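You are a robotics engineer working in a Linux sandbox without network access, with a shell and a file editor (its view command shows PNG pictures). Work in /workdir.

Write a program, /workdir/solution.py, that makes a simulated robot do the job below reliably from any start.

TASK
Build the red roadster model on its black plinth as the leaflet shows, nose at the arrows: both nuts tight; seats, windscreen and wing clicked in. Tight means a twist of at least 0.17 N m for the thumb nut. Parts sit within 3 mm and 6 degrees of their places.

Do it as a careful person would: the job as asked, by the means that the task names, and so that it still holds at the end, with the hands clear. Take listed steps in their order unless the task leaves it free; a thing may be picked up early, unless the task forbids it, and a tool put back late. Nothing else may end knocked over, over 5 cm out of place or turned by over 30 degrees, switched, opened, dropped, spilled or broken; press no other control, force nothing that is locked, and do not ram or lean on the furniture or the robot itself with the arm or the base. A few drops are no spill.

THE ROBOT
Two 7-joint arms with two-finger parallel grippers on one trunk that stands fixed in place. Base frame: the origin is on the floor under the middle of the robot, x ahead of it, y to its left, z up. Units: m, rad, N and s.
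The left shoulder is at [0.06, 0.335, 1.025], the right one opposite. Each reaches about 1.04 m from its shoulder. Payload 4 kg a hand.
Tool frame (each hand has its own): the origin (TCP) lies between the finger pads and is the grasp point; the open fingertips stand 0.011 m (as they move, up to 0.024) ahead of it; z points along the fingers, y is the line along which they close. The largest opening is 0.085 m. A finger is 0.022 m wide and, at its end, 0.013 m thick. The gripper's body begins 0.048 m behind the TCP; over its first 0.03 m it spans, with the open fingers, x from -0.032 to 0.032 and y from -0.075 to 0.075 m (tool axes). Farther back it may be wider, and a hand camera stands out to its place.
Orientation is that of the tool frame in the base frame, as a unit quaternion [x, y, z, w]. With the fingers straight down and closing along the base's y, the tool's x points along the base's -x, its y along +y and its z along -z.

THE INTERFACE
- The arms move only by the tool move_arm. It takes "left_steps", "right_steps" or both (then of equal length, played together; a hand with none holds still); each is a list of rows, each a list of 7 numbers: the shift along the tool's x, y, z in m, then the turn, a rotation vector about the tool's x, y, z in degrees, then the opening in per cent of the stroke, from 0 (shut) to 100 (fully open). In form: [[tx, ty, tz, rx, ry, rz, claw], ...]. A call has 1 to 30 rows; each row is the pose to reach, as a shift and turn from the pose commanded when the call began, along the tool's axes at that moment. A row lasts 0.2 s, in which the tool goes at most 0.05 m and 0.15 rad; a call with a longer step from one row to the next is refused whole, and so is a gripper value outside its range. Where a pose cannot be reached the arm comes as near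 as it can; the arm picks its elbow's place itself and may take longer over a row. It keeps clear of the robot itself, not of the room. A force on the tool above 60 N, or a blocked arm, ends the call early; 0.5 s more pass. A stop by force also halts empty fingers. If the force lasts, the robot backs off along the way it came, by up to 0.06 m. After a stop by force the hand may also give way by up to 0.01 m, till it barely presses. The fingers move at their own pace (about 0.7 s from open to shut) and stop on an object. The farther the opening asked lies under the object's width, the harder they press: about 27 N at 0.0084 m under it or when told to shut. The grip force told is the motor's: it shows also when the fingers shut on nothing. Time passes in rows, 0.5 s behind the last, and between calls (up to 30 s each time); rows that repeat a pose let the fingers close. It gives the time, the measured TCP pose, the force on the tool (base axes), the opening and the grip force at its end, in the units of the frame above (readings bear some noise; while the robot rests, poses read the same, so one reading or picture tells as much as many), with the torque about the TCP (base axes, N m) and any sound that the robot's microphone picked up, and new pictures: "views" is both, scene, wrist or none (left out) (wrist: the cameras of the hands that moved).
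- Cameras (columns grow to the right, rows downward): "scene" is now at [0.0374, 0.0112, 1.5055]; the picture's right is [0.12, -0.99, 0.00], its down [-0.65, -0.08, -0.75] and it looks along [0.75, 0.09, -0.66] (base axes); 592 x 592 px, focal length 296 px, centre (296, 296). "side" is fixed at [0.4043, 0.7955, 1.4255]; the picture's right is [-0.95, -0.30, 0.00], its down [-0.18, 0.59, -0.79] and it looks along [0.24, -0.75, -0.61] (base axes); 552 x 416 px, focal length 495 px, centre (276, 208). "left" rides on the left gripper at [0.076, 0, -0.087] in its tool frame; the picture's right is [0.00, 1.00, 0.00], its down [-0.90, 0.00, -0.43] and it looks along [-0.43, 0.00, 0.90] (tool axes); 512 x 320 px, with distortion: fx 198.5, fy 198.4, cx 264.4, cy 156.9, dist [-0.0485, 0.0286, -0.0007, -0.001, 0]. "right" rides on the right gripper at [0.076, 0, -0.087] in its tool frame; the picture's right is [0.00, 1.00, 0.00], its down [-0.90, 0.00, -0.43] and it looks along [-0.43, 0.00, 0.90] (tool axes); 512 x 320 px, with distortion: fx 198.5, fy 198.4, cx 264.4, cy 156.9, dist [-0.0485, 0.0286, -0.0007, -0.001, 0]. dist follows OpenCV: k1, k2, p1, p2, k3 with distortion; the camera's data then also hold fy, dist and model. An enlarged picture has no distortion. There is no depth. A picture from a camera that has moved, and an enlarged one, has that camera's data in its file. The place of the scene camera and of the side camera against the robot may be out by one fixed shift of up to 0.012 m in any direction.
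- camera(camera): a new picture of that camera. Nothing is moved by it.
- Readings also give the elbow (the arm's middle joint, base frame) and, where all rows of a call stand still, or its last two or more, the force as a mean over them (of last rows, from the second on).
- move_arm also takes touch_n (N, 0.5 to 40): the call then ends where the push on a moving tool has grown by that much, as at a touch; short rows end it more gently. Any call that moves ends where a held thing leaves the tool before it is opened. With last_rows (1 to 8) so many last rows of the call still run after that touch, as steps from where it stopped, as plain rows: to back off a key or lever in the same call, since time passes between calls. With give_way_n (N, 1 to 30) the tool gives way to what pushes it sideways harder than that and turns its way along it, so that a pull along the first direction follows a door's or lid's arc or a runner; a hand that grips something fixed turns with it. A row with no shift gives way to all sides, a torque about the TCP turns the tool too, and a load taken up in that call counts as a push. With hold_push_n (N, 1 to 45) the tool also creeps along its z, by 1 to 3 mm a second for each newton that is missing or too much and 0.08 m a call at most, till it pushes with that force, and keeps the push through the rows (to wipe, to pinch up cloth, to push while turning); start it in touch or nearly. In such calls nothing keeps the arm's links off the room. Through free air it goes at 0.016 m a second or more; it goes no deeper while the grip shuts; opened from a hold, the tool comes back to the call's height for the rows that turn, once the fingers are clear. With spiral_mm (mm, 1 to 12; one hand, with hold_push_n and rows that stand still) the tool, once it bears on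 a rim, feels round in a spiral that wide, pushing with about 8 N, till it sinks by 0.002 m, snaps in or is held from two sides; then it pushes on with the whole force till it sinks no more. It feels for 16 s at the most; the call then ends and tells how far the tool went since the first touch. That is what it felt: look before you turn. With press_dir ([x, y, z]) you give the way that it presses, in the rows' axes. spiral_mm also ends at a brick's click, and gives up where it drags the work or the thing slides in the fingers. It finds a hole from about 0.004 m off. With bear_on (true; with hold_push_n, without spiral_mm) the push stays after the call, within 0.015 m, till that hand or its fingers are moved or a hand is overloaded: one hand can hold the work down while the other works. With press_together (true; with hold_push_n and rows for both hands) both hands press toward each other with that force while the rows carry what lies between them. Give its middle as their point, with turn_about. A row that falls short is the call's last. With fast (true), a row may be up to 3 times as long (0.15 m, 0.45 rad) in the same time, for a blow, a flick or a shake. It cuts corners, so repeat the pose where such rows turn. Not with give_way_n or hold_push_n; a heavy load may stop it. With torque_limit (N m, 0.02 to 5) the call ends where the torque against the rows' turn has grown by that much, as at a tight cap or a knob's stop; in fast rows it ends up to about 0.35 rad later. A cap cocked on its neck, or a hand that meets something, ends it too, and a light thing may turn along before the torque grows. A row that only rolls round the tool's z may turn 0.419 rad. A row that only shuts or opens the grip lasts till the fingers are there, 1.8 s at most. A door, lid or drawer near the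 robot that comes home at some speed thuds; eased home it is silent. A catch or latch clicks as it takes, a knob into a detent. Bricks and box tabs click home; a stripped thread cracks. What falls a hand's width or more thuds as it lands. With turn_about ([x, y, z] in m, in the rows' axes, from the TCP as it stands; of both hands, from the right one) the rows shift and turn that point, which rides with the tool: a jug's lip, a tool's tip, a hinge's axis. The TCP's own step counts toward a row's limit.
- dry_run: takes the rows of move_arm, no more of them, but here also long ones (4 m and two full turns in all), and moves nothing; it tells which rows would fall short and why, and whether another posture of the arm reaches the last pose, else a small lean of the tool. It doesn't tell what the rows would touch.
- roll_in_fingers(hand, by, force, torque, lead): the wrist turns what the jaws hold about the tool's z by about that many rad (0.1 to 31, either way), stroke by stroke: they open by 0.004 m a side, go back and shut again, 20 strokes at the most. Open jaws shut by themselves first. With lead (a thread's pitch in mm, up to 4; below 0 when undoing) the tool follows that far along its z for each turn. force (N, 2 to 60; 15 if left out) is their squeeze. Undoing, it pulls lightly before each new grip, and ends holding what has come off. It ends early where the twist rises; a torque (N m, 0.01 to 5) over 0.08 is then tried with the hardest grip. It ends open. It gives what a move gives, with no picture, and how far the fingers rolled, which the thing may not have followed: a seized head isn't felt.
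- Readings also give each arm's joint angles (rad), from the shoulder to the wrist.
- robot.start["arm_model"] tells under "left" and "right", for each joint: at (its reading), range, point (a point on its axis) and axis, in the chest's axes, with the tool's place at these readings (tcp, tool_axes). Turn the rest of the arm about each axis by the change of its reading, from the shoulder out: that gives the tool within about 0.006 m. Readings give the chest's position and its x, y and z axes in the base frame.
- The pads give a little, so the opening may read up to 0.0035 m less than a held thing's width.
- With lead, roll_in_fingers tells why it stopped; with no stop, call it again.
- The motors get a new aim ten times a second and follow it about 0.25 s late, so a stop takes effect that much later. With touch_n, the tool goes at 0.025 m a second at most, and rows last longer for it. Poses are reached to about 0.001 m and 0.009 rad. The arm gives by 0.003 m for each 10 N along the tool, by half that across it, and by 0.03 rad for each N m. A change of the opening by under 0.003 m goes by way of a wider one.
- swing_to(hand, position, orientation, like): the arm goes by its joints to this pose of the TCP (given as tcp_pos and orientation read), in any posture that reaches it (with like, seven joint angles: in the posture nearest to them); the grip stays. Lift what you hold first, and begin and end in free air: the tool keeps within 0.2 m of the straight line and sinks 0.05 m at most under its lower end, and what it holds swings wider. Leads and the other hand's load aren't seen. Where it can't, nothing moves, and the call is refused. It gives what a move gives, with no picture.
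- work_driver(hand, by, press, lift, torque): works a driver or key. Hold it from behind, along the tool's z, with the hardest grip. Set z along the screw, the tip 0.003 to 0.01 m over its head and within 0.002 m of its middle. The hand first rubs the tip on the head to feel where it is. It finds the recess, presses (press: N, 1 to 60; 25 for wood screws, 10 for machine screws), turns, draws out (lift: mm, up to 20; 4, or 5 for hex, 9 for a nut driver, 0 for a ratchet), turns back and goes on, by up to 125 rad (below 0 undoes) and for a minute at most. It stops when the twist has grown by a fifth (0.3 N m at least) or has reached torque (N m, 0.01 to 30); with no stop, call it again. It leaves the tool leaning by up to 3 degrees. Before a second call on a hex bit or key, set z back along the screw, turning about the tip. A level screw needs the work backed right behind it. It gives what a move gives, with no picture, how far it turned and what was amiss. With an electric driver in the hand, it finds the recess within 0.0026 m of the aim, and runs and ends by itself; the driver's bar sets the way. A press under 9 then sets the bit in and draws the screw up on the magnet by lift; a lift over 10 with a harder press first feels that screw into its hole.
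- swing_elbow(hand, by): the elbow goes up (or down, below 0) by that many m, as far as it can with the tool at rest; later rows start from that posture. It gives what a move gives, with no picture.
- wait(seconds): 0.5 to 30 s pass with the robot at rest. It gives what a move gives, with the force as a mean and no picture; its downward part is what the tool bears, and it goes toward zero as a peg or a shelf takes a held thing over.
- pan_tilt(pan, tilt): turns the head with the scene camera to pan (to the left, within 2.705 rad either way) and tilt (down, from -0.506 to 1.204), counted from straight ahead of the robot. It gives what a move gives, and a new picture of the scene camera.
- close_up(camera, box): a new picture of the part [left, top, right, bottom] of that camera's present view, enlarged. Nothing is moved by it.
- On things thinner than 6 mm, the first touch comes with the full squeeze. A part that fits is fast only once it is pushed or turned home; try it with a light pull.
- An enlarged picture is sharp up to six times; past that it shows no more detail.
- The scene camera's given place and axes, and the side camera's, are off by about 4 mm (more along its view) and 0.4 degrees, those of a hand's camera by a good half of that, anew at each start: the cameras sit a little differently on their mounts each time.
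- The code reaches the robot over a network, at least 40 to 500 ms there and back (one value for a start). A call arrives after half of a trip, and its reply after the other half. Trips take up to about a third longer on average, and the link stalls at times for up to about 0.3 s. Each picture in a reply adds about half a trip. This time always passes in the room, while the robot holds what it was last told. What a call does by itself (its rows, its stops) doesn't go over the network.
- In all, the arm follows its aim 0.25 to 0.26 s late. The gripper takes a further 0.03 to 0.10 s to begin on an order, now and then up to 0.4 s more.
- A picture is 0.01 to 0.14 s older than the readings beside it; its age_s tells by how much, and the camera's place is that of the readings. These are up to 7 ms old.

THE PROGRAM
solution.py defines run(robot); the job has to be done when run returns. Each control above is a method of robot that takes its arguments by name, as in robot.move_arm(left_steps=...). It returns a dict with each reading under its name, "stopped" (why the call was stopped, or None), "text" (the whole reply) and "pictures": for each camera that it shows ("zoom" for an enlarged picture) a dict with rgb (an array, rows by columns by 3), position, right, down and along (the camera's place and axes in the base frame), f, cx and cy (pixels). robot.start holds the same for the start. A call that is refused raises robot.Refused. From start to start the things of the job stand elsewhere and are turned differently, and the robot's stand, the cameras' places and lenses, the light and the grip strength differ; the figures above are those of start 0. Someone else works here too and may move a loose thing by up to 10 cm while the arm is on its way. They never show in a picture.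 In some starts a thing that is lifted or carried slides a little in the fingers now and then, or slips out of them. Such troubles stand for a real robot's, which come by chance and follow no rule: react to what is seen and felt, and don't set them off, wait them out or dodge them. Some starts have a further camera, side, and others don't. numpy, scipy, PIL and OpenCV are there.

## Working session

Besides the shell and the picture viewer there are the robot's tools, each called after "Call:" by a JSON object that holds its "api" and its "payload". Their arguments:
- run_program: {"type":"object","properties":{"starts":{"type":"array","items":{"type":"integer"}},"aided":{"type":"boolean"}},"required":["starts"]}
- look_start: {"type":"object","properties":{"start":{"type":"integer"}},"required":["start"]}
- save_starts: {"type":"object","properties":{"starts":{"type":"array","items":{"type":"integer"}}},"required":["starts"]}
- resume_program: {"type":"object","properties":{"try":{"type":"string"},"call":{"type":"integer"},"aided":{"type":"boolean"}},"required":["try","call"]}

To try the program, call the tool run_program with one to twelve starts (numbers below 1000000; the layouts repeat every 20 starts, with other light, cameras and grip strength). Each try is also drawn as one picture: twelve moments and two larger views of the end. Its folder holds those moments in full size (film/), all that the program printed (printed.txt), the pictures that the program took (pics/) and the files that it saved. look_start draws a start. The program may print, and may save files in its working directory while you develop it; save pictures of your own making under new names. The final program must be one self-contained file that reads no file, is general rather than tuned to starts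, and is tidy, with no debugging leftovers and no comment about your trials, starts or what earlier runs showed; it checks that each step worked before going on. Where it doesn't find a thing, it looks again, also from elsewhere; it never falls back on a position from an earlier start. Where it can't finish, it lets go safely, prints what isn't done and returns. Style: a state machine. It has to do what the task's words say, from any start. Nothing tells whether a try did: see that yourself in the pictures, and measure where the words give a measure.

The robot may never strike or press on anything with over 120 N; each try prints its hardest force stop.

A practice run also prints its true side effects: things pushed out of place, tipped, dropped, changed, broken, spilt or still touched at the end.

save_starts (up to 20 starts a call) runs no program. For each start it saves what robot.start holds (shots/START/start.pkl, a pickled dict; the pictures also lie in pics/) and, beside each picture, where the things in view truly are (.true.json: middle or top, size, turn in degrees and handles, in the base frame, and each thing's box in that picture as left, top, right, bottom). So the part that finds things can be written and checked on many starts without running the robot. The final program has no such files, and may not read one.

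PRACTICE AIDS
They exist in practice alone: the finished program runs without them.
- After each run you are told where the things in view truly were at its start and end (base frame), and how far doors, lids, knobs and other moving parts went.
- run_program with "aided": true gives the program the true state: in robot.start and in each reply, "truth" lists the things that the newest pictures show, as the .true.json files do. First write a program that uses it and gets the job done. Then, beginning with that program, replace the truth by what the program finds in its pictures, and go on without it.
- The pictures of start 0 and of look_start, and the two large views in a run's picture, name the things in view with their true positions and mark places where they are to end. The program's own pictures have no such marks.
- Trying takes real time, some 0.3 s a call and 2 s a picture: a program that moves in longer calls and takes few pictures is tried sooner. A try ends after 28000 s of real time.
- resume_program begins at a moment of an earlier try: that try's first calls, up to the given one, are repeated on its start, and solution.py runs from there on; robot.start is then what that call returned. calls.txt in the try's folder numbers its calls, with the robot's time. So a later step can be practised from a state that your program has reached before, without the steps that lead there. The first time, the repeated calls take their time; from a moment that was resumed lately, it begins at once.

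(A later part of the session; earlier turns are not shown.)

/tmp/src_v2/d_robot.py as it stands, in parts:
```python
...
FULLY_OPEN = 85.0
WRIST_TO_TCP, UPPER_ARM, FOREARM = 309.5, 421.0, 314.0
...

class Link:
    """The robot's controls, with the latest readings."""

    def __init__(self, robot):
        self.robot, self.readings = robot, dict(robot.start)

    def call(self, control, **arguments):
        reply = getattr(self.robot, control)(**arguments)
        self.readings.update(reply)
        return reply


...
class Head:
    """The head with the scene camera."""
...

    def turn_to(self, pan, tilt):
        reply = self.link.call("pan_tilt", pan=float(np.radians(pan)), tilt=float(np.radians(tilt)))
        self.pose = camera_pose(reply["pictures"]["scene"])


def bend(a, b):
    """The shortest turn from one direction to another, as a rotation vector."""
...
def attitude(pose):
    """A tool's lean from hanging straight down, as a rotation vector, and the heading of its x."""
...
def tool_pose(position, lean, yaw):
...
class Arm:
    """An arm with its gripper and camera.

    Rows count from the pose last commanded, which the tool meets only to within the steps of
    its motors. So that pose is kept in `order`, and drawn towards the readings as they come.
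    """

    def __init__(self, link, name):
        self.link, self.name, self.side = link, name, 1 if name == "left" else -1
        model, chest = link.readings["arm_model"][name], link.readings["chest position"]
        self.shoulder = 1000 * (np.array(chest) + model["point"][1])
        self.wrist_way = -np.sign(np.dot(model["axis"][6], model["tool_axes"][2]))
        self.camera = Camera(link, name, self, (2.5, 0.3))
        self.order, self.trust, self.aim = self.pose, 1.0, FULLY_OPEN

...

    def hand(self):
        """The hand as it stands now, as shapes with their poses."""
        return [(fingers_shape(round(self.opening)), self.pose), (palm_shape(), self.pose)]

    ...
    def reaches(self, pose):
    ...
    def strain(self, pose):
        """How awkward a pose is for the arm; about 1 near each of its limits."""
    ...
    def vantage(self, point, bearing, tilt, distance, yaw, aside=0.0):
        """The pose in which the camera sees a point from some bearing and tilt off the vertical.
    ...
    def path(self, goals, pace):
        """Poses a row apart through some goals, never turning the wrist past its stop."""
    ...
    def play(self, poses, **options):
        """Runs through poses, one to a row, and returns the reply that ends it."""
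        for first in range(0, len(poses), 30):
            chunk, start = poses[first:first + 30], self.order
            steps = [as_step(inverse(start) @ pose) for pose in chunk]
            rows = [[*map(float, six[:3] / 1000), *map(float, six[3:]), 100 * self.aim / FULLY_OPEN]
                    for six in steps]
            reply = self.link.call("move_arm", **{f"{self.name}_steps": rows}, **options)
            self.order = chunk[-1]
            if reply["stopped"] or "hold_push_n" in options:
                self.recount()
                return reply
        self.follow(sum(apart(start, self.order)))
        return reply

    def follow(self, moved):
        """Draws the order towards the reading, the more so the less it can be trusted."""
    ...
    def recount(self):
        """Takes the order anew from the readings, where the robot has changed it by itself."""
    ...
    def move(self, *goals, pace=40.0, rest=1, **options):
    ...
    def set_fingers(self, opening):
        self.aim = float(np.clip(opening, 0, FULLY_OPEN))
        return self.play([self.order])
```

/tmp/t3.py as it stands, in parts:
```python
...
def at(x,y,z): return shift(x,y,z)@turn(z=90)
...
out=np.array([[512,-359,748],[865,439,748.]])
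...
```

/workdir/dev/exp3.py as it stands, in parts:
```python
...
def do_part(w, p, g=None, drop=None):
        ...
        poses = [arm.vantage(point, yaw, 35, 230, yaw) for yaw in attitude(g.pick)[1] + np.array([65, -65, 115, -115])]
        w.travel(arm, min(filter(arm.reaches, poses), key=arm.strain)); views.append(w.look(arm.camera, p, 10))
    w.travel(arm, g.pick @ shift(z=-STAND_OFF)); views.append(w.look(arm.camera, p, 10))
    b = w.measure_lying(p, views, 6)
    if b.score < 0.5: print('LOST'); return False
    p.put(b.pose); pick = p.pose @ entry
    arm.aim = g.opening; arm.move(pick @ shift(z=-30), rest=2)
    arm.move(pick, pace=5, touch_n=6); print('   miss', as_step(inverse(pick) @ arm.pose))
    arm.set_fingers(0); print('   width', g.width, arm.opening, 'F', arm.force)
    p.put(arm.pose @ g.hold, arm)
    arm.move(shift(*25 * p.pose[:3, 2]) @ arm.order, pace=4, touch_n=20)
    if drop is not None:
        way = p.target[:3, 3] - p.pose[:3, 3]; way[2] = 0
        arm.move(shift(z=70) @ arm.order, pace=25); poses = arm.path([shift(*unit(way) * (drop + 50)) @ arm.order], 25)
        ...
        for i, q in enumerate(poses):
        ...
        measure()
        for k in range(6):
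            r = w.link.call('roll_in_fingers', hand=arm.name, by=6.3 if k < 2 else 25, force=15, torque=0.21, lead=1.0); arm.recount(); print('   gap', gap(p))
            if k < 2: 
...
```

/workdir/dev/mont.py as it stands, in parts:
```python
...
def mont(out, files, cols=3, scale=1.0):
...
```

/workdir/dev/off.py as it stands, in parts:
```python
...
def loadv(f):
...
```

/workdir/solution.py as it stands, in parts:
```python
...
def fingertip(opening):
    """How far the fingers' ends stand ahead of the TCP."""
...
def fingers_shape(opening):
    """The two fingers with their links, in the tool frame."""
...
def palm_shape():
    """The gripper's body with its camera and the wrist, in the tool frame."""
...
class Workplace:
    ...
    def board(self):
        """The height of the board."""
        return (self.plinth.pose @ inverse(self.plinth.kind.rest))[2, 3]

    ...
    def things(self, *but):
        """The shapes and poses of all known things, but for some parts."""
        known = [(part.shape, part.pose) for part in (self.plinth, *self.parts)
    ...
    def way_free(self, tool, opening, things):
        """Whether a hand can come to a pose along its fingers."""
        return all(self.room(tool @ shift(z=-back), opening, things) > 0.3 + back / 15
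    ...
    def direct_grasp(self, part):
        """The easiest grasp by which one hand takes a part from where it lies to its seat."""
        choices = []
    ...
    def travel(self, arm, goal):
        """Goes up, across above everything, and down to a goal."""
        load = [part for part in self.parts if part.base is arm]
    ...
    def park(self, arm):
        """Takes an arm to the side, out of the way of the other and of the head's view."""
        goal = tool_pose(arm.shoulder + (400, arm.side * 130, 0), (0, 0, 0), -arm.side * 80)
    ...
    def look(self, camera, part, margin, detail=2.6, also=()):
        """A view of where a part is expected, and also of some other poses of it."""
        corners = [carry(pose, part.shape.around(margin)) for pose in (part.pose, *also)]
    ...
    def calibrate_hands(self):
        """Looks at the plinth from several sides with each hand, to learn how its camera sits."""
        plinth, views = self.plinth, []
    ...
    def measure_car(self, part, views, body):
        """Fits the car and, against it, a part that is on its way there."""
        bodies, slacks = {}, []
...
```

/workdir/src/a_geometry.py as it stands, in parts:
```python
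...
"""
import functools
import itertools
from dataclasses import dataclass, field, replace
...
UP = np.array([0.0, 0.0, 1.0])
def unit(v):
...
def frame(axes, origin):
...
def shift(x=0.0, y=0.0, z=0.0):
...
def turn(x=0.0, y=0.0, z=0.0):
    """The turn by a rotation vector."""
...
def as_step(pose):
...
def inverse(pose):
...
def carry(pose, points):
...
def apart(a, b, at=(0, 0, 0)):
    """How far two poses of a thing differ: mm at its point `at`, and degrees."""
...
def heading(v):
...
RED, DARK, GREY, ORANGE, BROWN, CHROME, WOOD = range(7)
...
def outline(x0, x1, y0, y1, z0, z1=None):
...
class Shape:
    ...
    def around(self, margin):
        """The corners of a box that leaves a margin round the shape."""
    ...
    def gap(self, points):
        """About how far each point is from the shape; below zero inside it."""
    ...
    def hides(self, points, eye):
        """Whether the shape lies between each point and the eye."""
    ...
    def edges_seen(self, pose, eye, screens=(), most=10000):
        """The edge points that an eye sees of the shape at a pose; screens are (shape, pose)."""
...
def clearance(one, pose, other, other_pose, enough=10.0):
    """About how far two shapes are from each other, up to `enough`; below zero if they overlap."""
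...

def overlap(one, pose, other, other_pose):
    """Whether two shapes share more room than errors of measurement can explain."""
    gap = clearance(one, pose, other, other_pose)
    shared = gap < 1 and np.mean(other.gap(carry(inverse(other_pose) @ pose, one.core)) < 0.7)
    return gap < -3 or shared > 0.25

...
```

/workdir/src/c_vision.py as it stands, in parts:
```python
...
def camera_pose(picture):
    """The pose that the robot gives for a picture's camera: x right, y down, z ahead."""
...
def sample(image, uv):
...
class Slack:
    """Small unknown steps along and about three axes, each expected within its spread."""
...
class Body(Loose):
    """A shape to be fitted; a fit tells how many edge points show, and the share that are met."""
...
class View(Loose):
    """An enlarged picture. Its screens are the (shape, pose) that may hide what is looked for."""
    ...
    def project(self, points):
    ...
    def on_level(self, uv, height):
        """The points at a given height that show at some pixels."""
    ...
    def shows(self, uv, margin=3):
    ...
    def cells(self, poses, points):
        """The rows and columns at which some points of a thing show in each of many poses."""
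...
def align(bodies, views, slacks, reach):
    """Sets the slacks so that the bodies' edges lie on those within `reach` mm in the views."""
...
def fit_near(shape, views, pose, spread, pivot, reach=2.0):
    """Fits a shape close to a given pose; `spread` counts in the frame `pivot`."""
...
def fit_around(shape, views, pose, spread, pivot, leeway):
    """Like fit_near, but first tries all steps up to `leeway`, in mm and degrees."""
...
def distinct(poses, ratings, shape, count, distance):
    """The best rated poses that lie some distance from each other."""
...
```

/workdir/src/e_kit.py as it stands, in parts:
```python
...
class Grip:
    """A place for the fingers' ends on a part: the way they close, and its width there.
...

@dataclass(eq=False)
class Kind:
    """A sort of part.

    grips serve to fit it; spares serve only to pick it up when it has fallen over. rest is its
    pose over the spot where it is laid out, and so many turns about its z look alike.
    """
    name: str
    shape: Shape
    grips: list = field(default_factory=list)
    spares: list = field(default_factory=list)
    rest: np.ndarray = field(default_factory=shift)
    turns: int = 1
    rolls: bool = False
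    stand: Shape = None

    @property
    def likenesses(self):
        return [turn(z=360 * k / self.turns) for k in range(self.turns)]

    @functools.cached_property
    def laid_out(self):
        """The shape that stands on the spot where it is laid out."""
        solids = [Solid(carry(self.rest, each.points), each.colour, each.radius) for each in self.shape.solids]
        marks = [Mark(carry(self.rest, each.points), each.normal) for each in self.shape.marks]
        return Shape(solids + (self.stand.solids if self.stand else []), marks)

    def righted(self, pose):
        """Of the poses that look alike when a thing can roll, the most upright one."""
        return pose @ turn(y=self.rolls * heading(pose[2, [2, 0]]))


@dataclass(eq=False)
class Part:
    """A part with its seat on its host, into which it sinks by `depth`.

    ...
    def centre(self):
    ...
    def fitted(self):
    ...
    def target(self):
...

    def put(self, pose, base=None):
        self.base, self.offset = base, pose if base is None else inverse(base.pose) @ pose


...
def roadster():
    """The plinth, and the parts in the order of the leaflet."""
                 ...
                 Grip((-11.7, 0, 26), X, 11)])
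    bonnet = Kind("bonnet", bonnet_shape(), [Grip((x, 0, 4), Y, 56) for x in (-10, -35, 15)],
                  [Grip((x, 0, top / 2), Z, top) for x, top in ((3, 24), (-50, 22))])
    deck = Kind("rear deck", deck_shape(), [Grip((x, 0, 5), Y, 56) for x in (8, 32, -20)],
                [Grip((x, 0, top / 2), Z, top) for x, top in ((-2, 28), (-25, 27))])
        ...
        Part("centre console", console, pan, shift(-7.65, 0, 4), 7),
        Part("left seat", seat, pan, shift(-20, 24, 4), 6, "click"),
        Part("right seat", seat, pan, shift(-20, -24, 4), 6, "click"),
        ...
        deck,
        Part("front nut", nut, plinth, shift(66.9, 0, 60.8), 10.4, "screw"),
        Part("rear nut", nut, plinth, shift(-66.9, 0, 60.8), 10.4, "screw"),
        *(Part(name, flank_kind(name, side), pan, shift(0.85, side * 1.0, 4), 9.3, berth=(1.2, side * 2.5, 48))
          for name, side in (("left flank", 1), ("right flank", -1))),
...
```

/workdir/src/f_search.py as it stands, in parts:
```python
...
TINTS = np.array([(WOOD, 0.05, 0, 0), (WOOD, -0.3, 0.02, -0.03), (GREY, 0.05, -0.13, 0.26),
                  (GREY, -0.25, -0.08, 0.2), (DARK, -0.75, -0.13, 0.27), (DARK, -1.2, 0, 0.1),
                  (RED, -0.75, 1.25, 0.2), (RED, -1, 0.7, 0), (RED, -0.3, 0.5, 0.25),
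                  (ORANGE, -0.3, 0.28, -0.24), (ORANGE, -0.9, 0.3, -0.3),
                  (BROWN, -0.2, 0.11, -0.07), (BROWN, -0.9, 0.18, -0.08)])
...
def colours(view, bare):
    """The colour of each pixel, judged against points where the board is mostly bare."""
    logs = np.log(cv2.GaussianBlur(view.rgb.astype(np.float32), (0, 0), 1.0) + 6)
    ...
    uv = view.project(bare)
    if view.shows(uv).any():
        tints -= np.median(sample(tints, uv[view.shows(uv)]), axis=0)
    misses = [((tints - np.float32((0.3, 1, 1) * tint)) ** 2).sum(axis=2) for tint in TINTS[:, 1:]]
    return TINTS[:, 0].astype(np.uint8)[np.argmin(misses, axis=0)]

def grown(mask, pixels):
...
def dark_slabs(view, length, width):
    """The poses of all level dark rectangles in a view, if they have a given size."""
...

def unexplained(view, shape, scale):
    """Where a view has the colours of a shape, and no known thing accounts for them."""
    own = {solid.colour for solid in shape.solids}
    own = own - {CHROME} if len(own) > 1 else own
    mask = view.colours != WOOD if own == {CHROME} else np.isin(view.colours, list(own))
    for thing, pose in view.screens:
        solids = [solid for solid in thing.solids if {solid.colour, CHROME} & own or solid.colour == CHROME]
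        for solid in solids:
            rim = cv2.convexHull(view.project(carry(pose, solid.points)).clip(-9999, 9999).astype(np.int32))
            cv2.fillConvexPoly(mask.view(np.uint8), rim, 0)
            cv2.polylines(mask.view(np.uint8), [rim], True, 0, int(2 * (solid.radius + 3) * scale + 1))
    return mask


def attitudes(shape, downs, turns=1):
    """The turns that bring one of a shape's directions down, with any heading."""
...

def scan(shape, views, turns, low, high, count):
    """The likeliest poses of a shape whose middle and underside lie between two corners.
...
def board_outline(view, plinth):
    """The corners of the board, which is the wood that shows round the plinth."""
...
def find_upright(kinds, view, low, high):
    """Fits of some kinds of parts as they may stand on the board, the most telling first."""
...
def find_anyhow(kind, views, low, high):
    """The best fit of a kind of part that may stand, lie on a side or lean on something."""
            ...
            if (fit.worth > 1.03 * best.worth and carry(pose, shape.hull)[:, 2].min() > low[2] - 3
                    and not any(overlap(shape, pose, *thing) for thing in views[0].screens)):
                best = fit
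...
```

```bash
cd /workdir; cat > /tmp/t4.py <<'E'
exec(open('/tmp/t3.py').read().split('for arg in')[0])
pal=np.array([(255,0,0),(0,0,0),(150,150,150),(255,140,0),(120,60,20),(0,0,255),(230,220,160)],np.uint8)
fs=[]
for s,n,j in ((4,0,0),(5,0,0),(6,1,0),(4,2,0)):
    v,d=loadv(f'/workdir/runs/014_start{s}/drop{n}_{j}.pkl')
    g=np.random.default_rng(0).uniform(out[0],out[1],(3000,3)); g=g[np.min([sh.gap(carry(inverse(p),g)) for sh,p in v.screens],axis=0)>15]
    print(v.shows(v.project(g)).sum(), v.rgb.shape)
    cv2.imwrite(f'/tmp/c{s}{n}.png',pal[colours(v,g)][...,::-1]); fs+=[f'/tmp/d_{s}_{n}_{j}.jpg',f'/tmp/c{s}{n}.png']
os.system('python3 /workdir/dev/mont.py /tmp/m.jpg 4 0.45 '+' '.join(fs))
E
python3 /tmp/t4.py
```

```text
0 (623, 998, 3)
406 (625, 1005, 3)
400 (625, 1000, 3)
356 (619, 995, 3)
```

View /tmp/m.jpg

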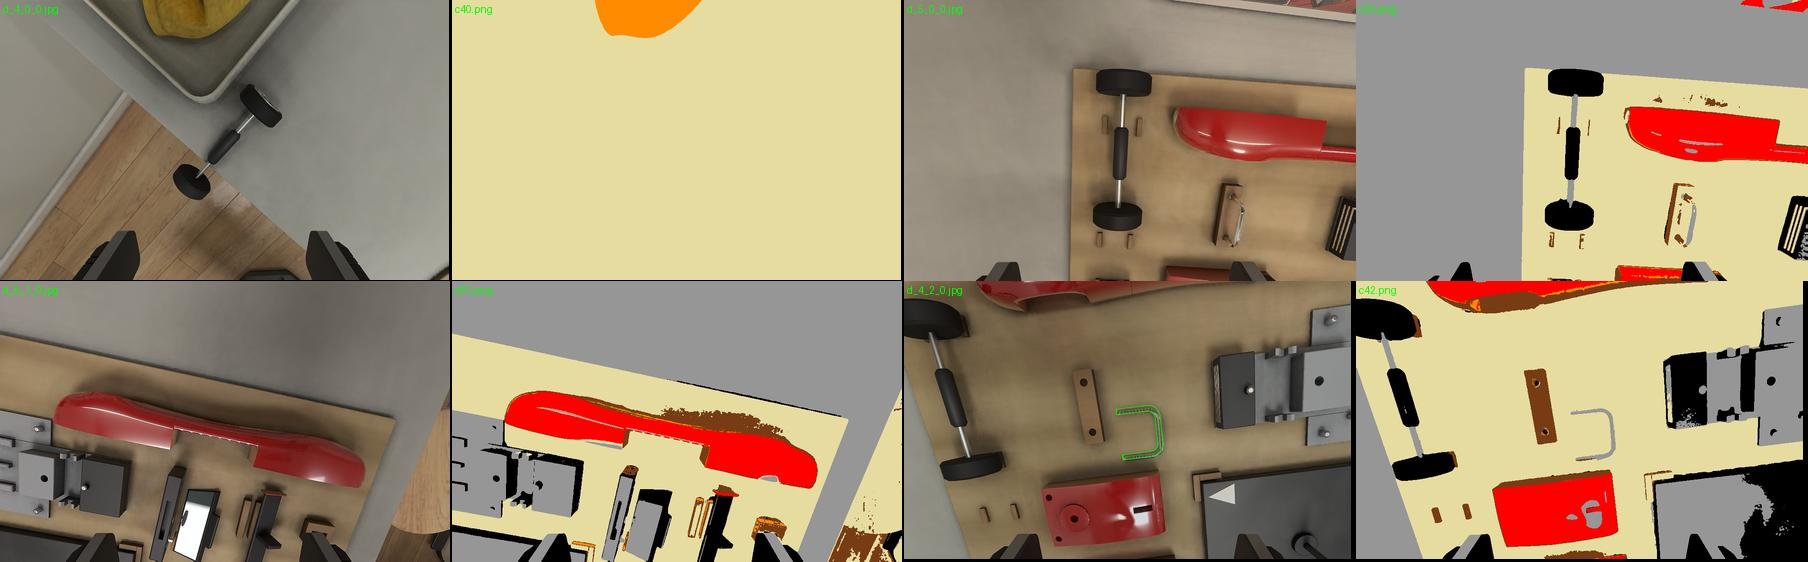

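```bash
cd /workdir; cat > /tmp/t5.py <<'E'
exec(open('/tmp/t3.py').read().split('for arg in')[0])
for s,n,k,pose in ((5,0,'wheel set',at(799,394,769.9)),(6,1,'right flank',shift(770,-178,748)@turn(z=89))):
    v,d=loadv(f'/workdir/runs/014_start{s}/drop{n}_0.pkl'); sh=SHAPES[k]
    g=np.random.default_rng(0).uniform(out[0],out[1],(3000,3)); g=g[np.min([a.gap(carry(inverse(p),g)) for a,p in v.screens],axis=0)>15]
    v.colours=colours(v,g); u=grown(unexplained(v,sh,2.4),5); r,c=v.cells(pose[None],sh.core)
    print(k,v.colours[r,c].ravel(),u[r,c].ravel()*1)
    print([(next((k for k in SHAPES if SHAPES[k] is a),'?'),p[:2,3].round()) for a,p in v.screens if overlap(sh,pose,a,p)], fit_near(sh,[v],pose,(4,4,4,6,6,6),pose).score, d['truth'])
E
python3 /tmp/t5.py | cut -c1-400
```

```text
wheel set [1 1 1 1 1 1 1 1 2 2 1 1 1 1 1 1 1 1 1 1 1 1 1 1 1 1 1 1 1 1 1 1 1 1 1 1 1 1 1 1] [1 1 0 1 1 1 1 1 0 0 0 0 0 1 1 1 0 1 1 1 1 1 1 1 0 1 1 1 1 1 0 1 1 1 1 1 0 1 1 0]
[('wheel set', array([766., 393.]))] 0.9561689228624466 {'name': 'model wheel set', 'centre': [0.799, 0.394, 0.77], 'size': [0.044, 0.124, 0.044], 'yaw': -89.0, 'tilt': 51, 'foot_top_z': [0.739, 0.801]}
right flank [0 0 0 0 0 0 0 0 0 0 0 0 4 0 4 0 0 0 0 0 0 0 0 0 0 0 0 0 0 0 0 4 0 0 0 0 0 0 0 0] [1 1 1 0 1 1 1 1 0 1 0 1 1 0 1 1 0 1 1 0 1 0 1 1 1 1 1 0 0 0 1 1 1 1 1 1 1 0 1 1]
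[('right flank', array([ 792., -128.]))] 0.7781588755911811 {'name': 'right model flank', 'centre': [0.816, -0.18, 0.773], 'size': [0.29, 0.037, 0.05], 'yaw': -90.0, 'tilt': 0, 'foot_top_z': [0.748, 0.798]}
```

```bash
cd /workdir; ls -a . src; wc -l src/*; grep -n "LOST" runs/014_start*/log.txt; tail -50 src/f_search.py | head -20; grep -h "stopped in row" runs/*/printed.txt | head -2 | cut -c1-300; grep -rh "stopped" runs/00[2-6]*/printed.txt | cut -c1-260 | sort | uniq | head -5
```

```text
.:
.
..
dev
pics
runs
shots
solution.py
src
start0

src:
.
..
a_geometry.py
b_parts.tpl
c_vision.py
d_robot.py
e_kit.py
f_search.py
g_work.py
  279 src/a_geometry.py
  230 src/b_parts.tpl
  272 src/c_vision.py
  228 src/d_robot.py
  166 src/e_kit.py
  177 src/f_search.py
  222 src/g_work.py
 1574 total
runs/014_start2/log.txt:6:LOST
runs/014_start3/log.txt:6:LOST
runs/014_start5/log.txt:6:LOST
runs/014_start6/log.txt:28:LOST
        poses[:, :3, 3] += places
        middle, rating = poses[shares.argmax()], np.zeros(len(poses))
        for view in views:
            edges = view.edges(shape, middle, 150)
            if len(edges.index) >= 10:
                rating += view.rate(edges, middle, poses, PITCH) / (edges.weight.sum() + 5)
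        best = np.argsort(-rating * shares)[:10]
        found.append(poses[best])
        ratings.append((rating * shares)[best])
    return distinct(np.vstack(found), np.concatenate(ratings), shape, count, 8) if found else []


def board_outline(view, plinth):
    """The corners of the board, which is the wood that shows round the plinth."""
    level = plinth.pose @ inverse(plinth.kind.rest)
    ring = carry(level, (plinth.shape.skin * (1.08, 1.2, 0))[plinth.shape.skin[:, 2] < 0])
    wood = grown(grown(colours(view, ring) == WOOD, -3), 3)
    patches = cv2.connectedComponents(wood.astype(np.uint8))[1]
    touched = np.bincount(patches[view.cells(np.eye(4)[None], ring)].ravel()) > len(ring) / 20
    rim = view.on_level(np.vstack(blots(wood & np.isin(patches, np.flatnonzero(touched)))), level[2, 3])
    #85 120s move_arm left {'touch_n': 3} tcp [742.6  97.5 778.7] F [0.0, -0.5, -0.7] M [-0.03, 0.11, 0.01] open 0.0443 25.9 STOP:stopped in row 17 (left hand): the force on the tool changed by as much as was asked; the commanded pose now lies on the row's line, as far along as the tool got ["stoppe
    #122 188s move_arm left {'touch_n': 3} tcp [710.8 393.3 799.6] F [0.3, 0.1, 0.3] M [0.08, -0.03, -0.03] open 0.015 26.8 STOP:stopped in row 17 (left hand): the force on the tool changed by as much as was asked; the commanded pose now lies on the row's line, as far along as the tool got ["stopped
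    #122 188s move_arm left {'touch_n': 3} tcp [710.8 393.3 799.6] F [0.3, 0.1, 0.3] M [0.08, -0.03, -0.03] open 0.015 26.8 STOP:stopped in row 17 (left hand): the force on the tool changed by as much as was asked; the commanded pose now lies on the row's line
    #154 252s move_arm right {'touch_n': 3} tcp [ 735.3 -171.4  800.7] F [-0.4, 0.1, 1.1] M [-0.02, -0.02, -0.01] open 0.0141 26.9 STOP:stopped in row 17 (right hand): the force on the tool changed by as much as was asked; the commanded pose now lies on the ro
    #180 302s move_arm right {'touch_n': 3} tcp [ 629.6 -212.8  780.7] F [-0.2, 0.2, 0.4] M [0.02, 0.0, -0.02] open 0.012 27.0 STOP:stopped in row 16 (right hand): the force on the tool changed by as much as was asked; the commanded pose now lies on the row's 
    #209 353s move_arm right {'touch_n': 3} tcp [ 557.1 -198.2  796.4] F [0.0, -0.1, 0.5] M [0.03, -0.01, 0.02] open 0.0288 27.1 STOP:stopped in row 16 (right hand): the force on the tool changed by as much as was asked; the commanded pose now lies on the row'
    #244 411s move_arm left {'touch_n': 3} tcp [564.5 284.3 772.3] F [-0.1, 0.2, -1.5] M [-0.06, -0.03, 0.01] open 0.0559 26.4 STOP:stopped in row 16 (left hand): the force on the tool changed by as much as was asked; the commanded pose now lies on the row's l
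```

```bash
cd /workdir; python3 - <<'E'
def sub(path, *pairs):
    s=open(path).read()
    for a,b in pairs:
        assert s.count(a)==1,(path,a,s.count(a)); s=s.replace(a,b)
    open(path,'w').write(s)
sub('src/a_geometry.py',("import functools\n","import collections\nimport enum\nimport functools\n"))
sub('src/d_robot.py',
('''class Link:
    """The robot's controls, with the latest readings."""

    def __init__(self, robot):
        self.robot, self.readings = robot, dict(robot.start)

    def call(self, control, **arguments):
        reply = getattr(self.robot, control)(**arguments)
        self.readings.update(reply)
        return reply
''','''class Setback(Exception):
    """A step has not worked out."""


class Link:
    """The robot's controls, with the latest readings and the sounds heard."""

    def __init__(self, robot):
        self.robot, self.readings, self.sounds = robot, dict(robot.start), []

    def call(self, control, **arguments):
        try:
            reply = getattr(self.robot, control)(**arguments)
        except self.robot.Refused as refusal:
            raise Setback(f"{control} was refused: {refusal}") from refusal
        self.readings.update(reply)
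        self.sounds += (reply.get("heard") or "").replace(",", " ").split()
        return reply
'''),
('''    def turn_to(self, pan, tilt):
        reply = self.link.call("pan_tilt", pan=float(np.radians(pan)), tilt=float(np.radians(tilt)))
        self.pose = camera_pose(reply["pictures"]["scene"])
''','''    def turn_to(self, pan, tilt):
        """Turns the head, and gives its whole view."""
        reply = self.link.call("pan_tilt", pan=float(np.radians(pan)), tilt=float(np.radians(tilt)))
        self.pose = camera_pose(reply["pictures"]["scene"])
        return View(reply["pictures"]["scene"], self.camera.mount)
'''),
('''    its motors. So that pose is kept in `order`, and drawn towards the readings as they come.
''','''    its motors. So that pose is kept in `order`, and drawn towards the readings as they come.
    `aim` is the opening asked of the fingers, and `load` the width of what they should hold.
'''),
("self.order, self.trust, self.aim = self.pose, 1.0, FULLY_OPEN","self.order, self.trust, self.aim, self.load = self.pose, 1.0, FULLY_OPEN, 0.0"),
('''    def hand(self):
''','''    @property
    def holding(self):
        return self.opening > 0.45 * self.load > 0

    def hand(self):
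'''),
('''        """Runs through poses, one to a row, and returns the reply that ends it."""
''','''        """Runs through poses, one to a row, and tells whether a touch ended that early."""
'''),
('''            self.order = chunk[-1]
            if reply["stopped"] or "hold_push_n" in options:
                self.recount()
                return reply
        self.follow(sum(apart(start, self.order)))
        return reply
''','''            self.order, stopped = chunk[-1], reply["stopped"]
            if stopped or "hold_push_n" in options:
                self.recount()
            if self.load and not self.holding:
                raise Setback("it has left the fingers")
            if stopped and not options:
                raise Setback(stopped)
            if stopped or "hold_push_n" in options:
                return True
        self.follow(sum(apart(start, self.order)))
        return False
'''),
('''        self.aim = float(np.clip(opening, 0, FULLY_OPEN))
        return self.play([self.order])
''','''        self.aim = float(np.clip(opening, 0, FULLY_OPEN))
        self.play([self.order])

    def press(self, way, force, rows=8, **options):
        """Pushes along a direction of the base frame with some force."""
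        way = [float(share) for share in way @ self.order[:3, :3]]
        self.play([self.order] * rows, hold_push_n=force, press_dir=way, **options)
'''))
s=open('src/e_kit.py').read()
a=s.index('@dataclass(eq=False)\nclass Part'); b=s.index('    @property\n    def shape(self)')
s=s[:a]+'''@dataclass(eq=False)
class Part:
    """A part with its seat on its host, into which it sinks by `depth`.

    It comes down over its berth, which lies beside the seat where it would rub on its way. It
    rides with its base, which is the arm that holds it, or its host once it is fitted.
    """
    name: str
    kind: Kind
    host: "Part" = None
    seat: np.ndarray = None
    depth: float = 0.0
    clicks: bool = False
    thread: float = 0.0
    berth: tuple = (0, 0)
    base: object = None
    offset: np.ndarray = None
    last_seen: np.ndarray = None
    tight: bool = False

'''+s[b:]
s=s.replace('''    def put(self, pose, base=None):
        self.base, self.offset = base, pose if base is None else inverse(base.pose) @ pose
''','''    @property
    def height(self):
        """How far it is above its seat."""
        return (inverse(self.target) @ self.pose)[2, 3]

    def off_seat(self, height=0.0):
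        """How far its outermost point is from where it would be at some height over the seat."""
        pose, goal = self.pose, self.target @ shift(z=height)
        points = [(0, 0, 0), (0, 0, 20)] if self.thread else self.shape.hull
        points = points * np.array(Y) if self.kind.rolls else points
        return np.linalg.norm(carry(pose, points) - carry(goal, points), axis=1).max()

    def put(self, pose, base=None):
        self.base, self.offset = base, pose if base is None else inverse(base.pose) @ pose

    def forget(self):
        if self.known:
            self.last_seen, self.base, self.offset = self.centre, None, None
''')
s=s.replace(', "click")',', clicks=True)').replace(', "screw")',', thread=6.4)').replace("berth=(1.2, side * 2.5, 48)","berth=(1.2, side * 2.5)")
s=s.replace('''[Grip((x, 0, 4), Y, 56) for x in (-10, -35, 15)],''','''[Grip((x, 0, 4), Y, 56) for x in (-10, -35, 15)]
                  + [Grip((-26, 0, 25.5), way, 25.8) for way in (Y, X)],''')
s=s.replace('''[Grip((x, 0, 5), Y, 56) for x in (8, 32, -20)],''','''[Grip((x, 0, 5), Y, 56) for x in (8, 32, -20)],''')
open('src/e_kit.py','w').write(s)
s=open('src/f_search.py').read()
a=s.index('def unexplained('); b=s.index('def attitudes(')
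s=s[:a]+'''def unexplained(view, shape, scale):
    """Where a view has the colours of a shape, and no known thing accounts for them."""
    expected = np.full(view.colours.shape, WOOD, np.uint8)
    solids = [(carry(pose, solid.points), solid.colour)
              for thing, pose in view.screens for solid in thing.solids]
    for points, colour in sorted(solids, key=lambda solid: solid[0][:, 2].max()):
        rim = cv2.convexHull(view.project(points).clip(-9999, 9999).astype(np.int32))
        cv2.fillConvexPoly(expected, rim, colour)
    own = {solid.colour for solid in shape.solids} - {CHROME} or {GREY, DARK}
    return np.any([(view.colours == colour) & ~grown(np.isin(expected, (colour, CHROME)), 4 * scale)
                   for colour in own], axis=0)


'''+s[b:]
s=s.replace('''    if view.shows(uv).any():
        tints -= np.median(sample(tints, uv[view.shows(uv)]), axis=0)
    misses = [((tints - np.float32((0.3, 1, 1) * tint)) ** 2).sum(axis=2) for tint in TINTS[:, 1:]]
''','''    samples = (TINTS[:, 1:] * (0.3, 1, 1)).astype(np.float32)
    if view.shows(uv).sum() > 10:
        tints -= np.median(sample(tints, uv[view.shows(uv)]), axis=0)
    else:
        tints -= np.median(tints, axis=(0, 1)) - samples[TINTS[:, 0] == GREY][0]
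    misses = [((tints - tint) ** 2).sum(axis=2) for tint in samples]
''').replace('''judged against points where the board is mostly bare."""''','''judged against bare spots of the board, or else the grey table."""''')
s=s.replace('''    return distinct(np.vstack(found), np.concatenate(ratings), shape, count, 8) if found else []
''','''    best = distinct(np.vstack(found), np.concatenate(ratings), shape, 5 * count, 8) if found else []
    return itertools.islice((pose for pose in best if not crowded(shape, pose, views[0], 6)), count)
''')
s=s.replace('''def scan(shape''','''def crowded(shape, pose, view, error):
    """Whether a shape would take up the room of a thing known in a view."""
    return any(overlap(shape, pose, *thing, error) for thing in view.screens)


def scan(shape''')
s=s.replace("and not any(overlap(shape, pose, *thing) for thing in views[0].screens)):","and not crowded(shape, pose, views[0], 3)):")
open('src/f_search.py','w').write(s)
sub('src/a_geometry.py',('''def overlap(one, pose, other, other_pose):
    """Whether two shapes share more room than errors of measurement can explain."""''','''def overlap(one, pose, other, other_pose, error):
    """Whether two shapes share more room than an error of so many mm can explain."""'''),
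("return gap < -3 or shared > 0.25","return gap < -error or shared > error / 12"))
E
cat > src/g_work.py <<'E'


# ---------------------------------------------------------------------------------------------
# The workplace
# ---------------------------------------------------------------------------------------------

LOOKS_RIGHT = 0.5


@dataclass(eq=False)
class Grasp:
    """A way for an arm to take a part; `hold` is then the part's pose in the tool frame.

    `likeness` turns the part, as it is known, into the one of its like poses that this counts from.
    """
    arm: Arm
    grip: Grip
    hold: np.ndarray
    cost: float = 0.0
    cant: float = 0.0
    likeness: np.ndarray = field(default_factory=shift)

    @property
    def entry(self):
        """The tool's pose on the part as the fingers close."""
        pivot = shift(z=fingertip(self.grip.width) - 12)
        return self.likeness @ inverse(self.hold) @ pivot @ turn(x=self.cant) @ inverse(pivot)

    @property
    def opening(self):
        return min(self.grip.width + self.grip.play * (1 + abs(self.cant) / 22), FULLY_OPEN)


def cheapest(grasps):
    return sorted(grasps, key=lambda grasp: grasp.cost)


class Workplace:
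    """What is known of the things on the board, and of the room that they leave."""

    def __init__(self, robot):
        self.link = Link(robot)
        self.arms, self.head = [Arm(self.link, name) for name in ("left", "right")], Head(self.link)
        self.plinth, self.parts = roadster()
        self.stands, self.outline = {}, None

    @property
    def board(self):
        """The height of the board."""
        return (self.plinth.pose @ inverse(self.plinth.kind.rest))[2, 3]

    def other(self, arm):
        return self.arms[arm is self.arms[0]]

    def things(self, *but):
        """The shapes and poses of all known things, but for some parts."""
        known = [(part.shape, part.pose) for part in (self.plinth, *self.parts)
                 if part.known and part not in but]
        return known + [(kind.stand, pose) for kind, pose in self.stands.items()]

    def ceiling(self):
        """The height of the highest thing that no hand holds."""
        held = [part for part in self.parts if part.base in self.arms]
        return max(carry(pose, shape.hull)[:, 2].max() for shape, pose in self.things(*held))

    def spots(self):
        """Points all over the board, and how much room there is round each."""
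        corner, sides = self.outline[0], self.outline[[1, 3]] - self.outline[0]
        runs = np.array(list(itertools.product(np.linspace(0.02, 0.98, 45), repeat=2)))
        spots = corner + runs @ sides
        inward = ((0.5 - abs(runs - 0.5)) * np.linalg.norm(sides, axis=1)).min(axis=1)
        gaps = [shape.gap(carry(inverse(pose), spots + 10 * UP)) for shape, pose in self.things()]
        return spots, np.min([inward, *gaps], axis=0)

    def floor(self, part):
        """The height of the board, or of the table where a part has fallen on that."""
        beside = cv2.pointPolygonTest(self.outline[:, :2].astype(np.float32), part.centre[:2], True)
        return carry(part.pose, part.shape.hull)[:, 2].min() if beside < -15 else self.board

    def room(self, tool, opening, things, floor=None):
        """How far a hand at some pose is from the floor and from some things."""
        least = np.inf
        for shape, margin in ((fingers_shape(round(opening)), 0), (palm_shape(), 4)):
            gaps = [clearance(shape, tool, *thing) for thing in things]
            gaps.append(carry(tool, shape.hull)[:, 2].min() - (floor or self.board))
            least = min(least, min(gaps) - margin)
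        return least

    def way_free(self, tool, opening, things, floor=None, margin=0.3):
        """Whether a hand can come to a pose along its fingers."""
        return all(self.room(tool @ shift(z=-back), opening, things, floor) > margin + back / 15
                   for back in (0, 4, 8, 14, 22, 32))

    def stand_off(self, arm, tool):
        """The nearest pose behind a tool's from which the open hand can look on."""
        poses = [tool @ shift(z=-back) for back in (55, 70, 85, 100)]
        things = self.things() + self.other(arm).hand()
        return next((pose for pose in poses if self.room(pose, FULLY_OPEN, things) > 3), poses[-1])

    def travel(self, arm, goal):
        """Goes up, across above everything, and down to a goal."""
        load = [carry(part.offset, part.shape.hull) for part in self.parts if part.base is arm]
        points = np.vstack([fingers_shape(round(arm.opening)).hull, palm_shape().hull, *load])
        hanging = min((points @ pose[2, :3]).min() for pose in arm.path([goal], 40))
        level = self.ceiling() + 18 - hanging
        above = [shift(z=max(level - pose[2, 3], 0)) @ pose for pose in (arm.order, goal)]
        arm.move(*above, goal, pace=25 if load else 40, rest=2)

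    def park(self, arm):
        """Takes an arm to the side, out of the way of the other and of the head's view."""
        goal = tool_pose(arm.shoulder + (400, arm.side * 130, 0), (0, 0, 0), -arm.side * 80)
        if apart(arm.pose, goal)[0] > 20:
            arm.move(shift(z=max(goal[2, 3] - 75 - arm.pose[2, 3], 0)) @ arm.order, goal)

    def let_go(self, arm):
        """Opens a hand a little, draws it back along its fingers, and then opens it wide."""
        arm.load = 0.0
        arm.set_fingers(max(arm.opening + 5.5, arm.aim))
        clear = self.stand_off(arm, arm.order)
        if arm.move(arm.order @ shift(z=-35), pace=5, touch_n=8):
            raise Setback("the fingers catch on something")
        arm.move(clear)
        arm.set_fingers(FULLY_OPEN)

    def put_down(self, part):
        """Sets what a hand holds down where the board is barest."""
        arm, (spots, room) = part.base, self.spots()
        self.park(self.other(arm))
        low = np.vstack([carry(part.pose, part.shape.hull),
                         *(carry(pose, shape.hull) for shape, pose in arm.hand())])[:, 2].min()
        goals = (shift(*(spot - (*part.centre[:2], low))) @ arm.order
                 for spot in spots[np.argsort(-room)])
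        goal = next(filter(arm.reaches, goals), None)
        if goal is None:
            raise Setback("there is nowhere to put it down")
        self.travel(arm, shift(z=60) @ goal)
        arm.move(shift(z=-5) @ goal, pace=4, touch_n=4)
        part.forget()
        self.let_go(arm)


class Planner:
    """Finds grasps for which there is room, both where a part lies and at its seat."""

    def __init__(self, work):
        self.work = work

    def fitting_grasps(self, part):
        """The ways to hold a part in which an arm reaches its seat, with room or without."""
        rolls = (0,) if part.thread else (0, 5, 10, 15, 20, 26, 35, 45, 55)
        for (rank, grip), roll, flip, likeness, arm in itertools.product(
                enumerate(part.kind.grips), {*rolls, *(-roll for roll in rolls)}, (0, 180),
                part.kind.likenesses, self.work.arms):
            raised = -11 * np.sin(np.radians(abs(roll))) * grip.tool(0, 0)[:3, 2]
            tool = likeness @ shift(*raised) @ grip.tool(roll, flip)
            if arm.reaches(part.target @ tool):
                cost = 0.3 * rank + abs(roll) / 25 + 2 * arm.strain(part.target @ tool)
                yield Grasp(arm, grip, inverse(tool), cost)

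    def spare_grasps(self, part):
        """The ways to pick up a part, however it lies, with room or without."""
        for grip, roll, flip, likeness in itertools.product(
                part.kind.spares + part.kind.grips, range(0, 360, 15), (0, 180),
                part.kind.likenesses):
            lean = np.linalg.norm(attitude(part.pose @ likeness @ grip.tool(roll, flip))[0])
            for deeper, arm in itertools.product((8, 4, 1, -1.5), self.work.arms):
                tool = likeness @ grip.tool(roll, flip, deeper)
                if lean < 50 and arm.reaches(part.pose @ tool):
                    cost = lean / 30 - deeper / 8 + arm.strain(part.pose @ tool)
                    yield Grasp(arm, grip, inverse(tool), cost)

    def can_pick(self, part, grasp, margin=0.3):
        work, tool, floor = self.work, part.pose @ grasp.entry, self.work.floor(part)
        return (work.room(tool, grasp.grip.width, work.things(part), floor) > margin - 0.3
                and work.way_free(tool, grasp.opening, work.things(), floor, margin))

    def can_seat(self, part, grasp, margin=0.3):
        tool = part.target @ inverse(grasp.hold)
        return grasp.arm.reaches(tool) and self.work.way_free(
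            tool, grasp.grip.width + 6, self.work.things(part), margin=margin)

    def can_meet(self, part, first, second, margin=1.5):
        """Whether the second hand can come to a part and the first go, without their touching."""
        aloft = shift(z=self.work.board + 1000)
        giver, taker = aloft @ inverse(first.hold), aloft @ second.entry
        for tool, opening, still, width in ((taker, second.opening, giver, first.grip.width),
                                            (giver, first.grip.width + 6, taker, second.grip.width)):
            hand = [(fingers_shape(round(width)), still), (palm_shape(), still)]
            if not self.work.way_free(tool, opening, hand, margin=margin):
                return False
        return self.work.way_free(taker, second.opening, [(part.shape, aloft)], margin=margin - 1.5)

    def direct_grasp(self, part):
        """The easiest grasp by which one hand takes a part from where it lies to its seat."""
        choices = []
        for grasp, likeness in itertools.product(self.fitting_grasps(part), part.kind.likenesses):
            arm, grip = grasp.arm, grasp.grip
            turned = part.kind.turns == 2 and (part.pose @ likeness)[:3, 0] @ part.target[:3, 0] < 0
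            for cant in {*grip.cants, *(-cant for cant in grip.cants)}:
                choice = replace(grasp, cant=cant, likeness=likeness)
                pick = part.pose @ choice.entry
                if pick[2, 2] < -0.45 and arm.reaches(pick):
                    choice.cost += (abs(cant) / 5 + 3 * turned + arm.strain(pick)
                                    + abs(pick[1, 3] - arm.shoulder[1]) / 1000)
                    narrow = replace(choice, grip=replace(grip, play=5.0), cost=choice.cost + 2)
                    choices += [choice, narrow] if grip.play > 6 else [choice]
        return next((grasp for grasp in cheapest(choices)
                     if self.can_pick(part, grasp) and self.can_seat(part, grasp)), None)

    def relay(self, part, firsts):
        """Of some grasps, the first that the other hand can relieve; how, and at what pose."""
        seconds = [replace(grasp, likeness=likeness)
                   for grasp in cheapest(self.fitting_grasps(part)) if self.can_seat(part, grasp)
                   for likeness in part.kind.likenesses]
        for first in itertools.islice(firsts, 60):
            for second in seconds:
                if second.arm is not first.arm and self.can_meet(part, first, second):
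                    meeting = self.meeting(first, second)
                    if meeting is not None:
                        return first, second, meeting
        return None

    def first_of_two(self, part):
        """A grasp that picks a part up for the other hand to take it over."""
        firsts = (grasp for grasp in cheapest(self.spare_grasps(part)) if self.can_pick(part, grasp))
        relay = self.relay(part, firsts)
        return relay and relay[0]

    def meeting(self, first, second):
        """The pose of a part at which two hands, each from its own side, hold it most easily."""
        work, choices = self.work, []
        tools = {first.arm: inverse(first.hold), second.arm: second.entry}
        left, right = (carry(tools[arm], (0, 0, -WRIST_TO_TCP)) for arm in work.arms)
        level = turn(*bend(left - right, Y)) @ shift(*-second.entry[:3, 3])
        ahead = np.mean([arm.shoulder for arm in work.arms], axis=0) + (560, 0, 0)
        for aside, swing, roll in itertools.product((170, -170, 0), (0, 30, -30), range(0, 360, 15)):
            spot = shift(ahead[0], ahead[1] + aside, work.ceiling() + 110)
            pose = spot @ turn(z=swing) @ turn(y=roll) @ level
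            hands = [(arm, pose @ tool) for arm, tool in tools.items()]
            if all(tool[2, 2] < 0.1 and arm.reaches(tool) for arm, tool in hands):
                choices.append((sum(arm.strain(tool) + tool[2, 2] for arm, tool in hands), pose))
        return min(choices, key=lambda choice: choice[0])[1] if choices else None
E
cat > src/h_eyes.py <<'E'


# ---------------------------------------------------------------------------------------------
# Looking
# ---------------------------------------------------------------------------------------------

class Surveyor:
    """Takes the cameras where they see well, and keeps what is known of the things up to date."""

    def __init__(self, work):
        self.work = work

    def view(self, camera, points, detail):
        """A view of some points that knows what may stand in its way."""
        view = camera.look(points, detail)
        view.screens = self.work.things()
        for arm in self.work.arms:
            view.screens += arm.hand()[:1 if arm.camera is camera else 2]
        return view

    def look(self, camera, part, margin, *also):
        """A view of where a part is expected, and also of some other poses of it."""
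        corners = [carry(pose, part.shape.around(margin)) for pose in (part.pose, *also)]
        return self.view(camera, np.vstack(corners), 2.6 if part.shape.size.max() < 200 else 1.9)

    def look_over(self, camera, low, high, detail):
        """A view of the space between two corners, with its colours sorted out."""
        view = self.view(camera, list(itertools.product(*zip(low, high))), detail)
        spots, room = self.work.spots()
        view.colours = colours(view, spots[room > 12])
        return view

    def find_plinth(self):
        """Turns the head about until it sees the plinth; the arrows tell where the nose goes."""
        plinth, head = self.work.plinth, self.work.head
        for tilt, pan in itertools.product((45, 25), (0, 40, -40)):
            for guess in dark_slabs(head.turn_to(pan, tilt), *plinth.shape.size[:2]):
                views, fits = [head.camera.look(carry(guess, plinth.shape.around(30)), 1.7)], []
                for pose in (guess, guess @ turn(z=180)):
                    for reach in (10, 4, 2):
                        fit = fit_near(plinth.shape, views, pose, (9, 9, 9, 0, 0, 2), pose, reach)
                        pose = fit.pose
                    fits.append(fit)
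                best = max(fits, key=lambda fit: fit.worth)
                if best.worth > LOOKS_RIGHT:
                    return plinth.put(best.pose)
        raise Setback("the plinth is nowhere to be seen")

    def calibrate_hands(self):
        """Looks at the plinth from several sides with each hand, to learn how its camera sits."""
        work, plinth, views = self.work, self.work.plinth, []
        mounts, fit = [arm.camera.mount for arm in work.arms], Body(plinth.shape, plinth.pose)
        for arm in work.arms:
            work.park(work.other(arm))
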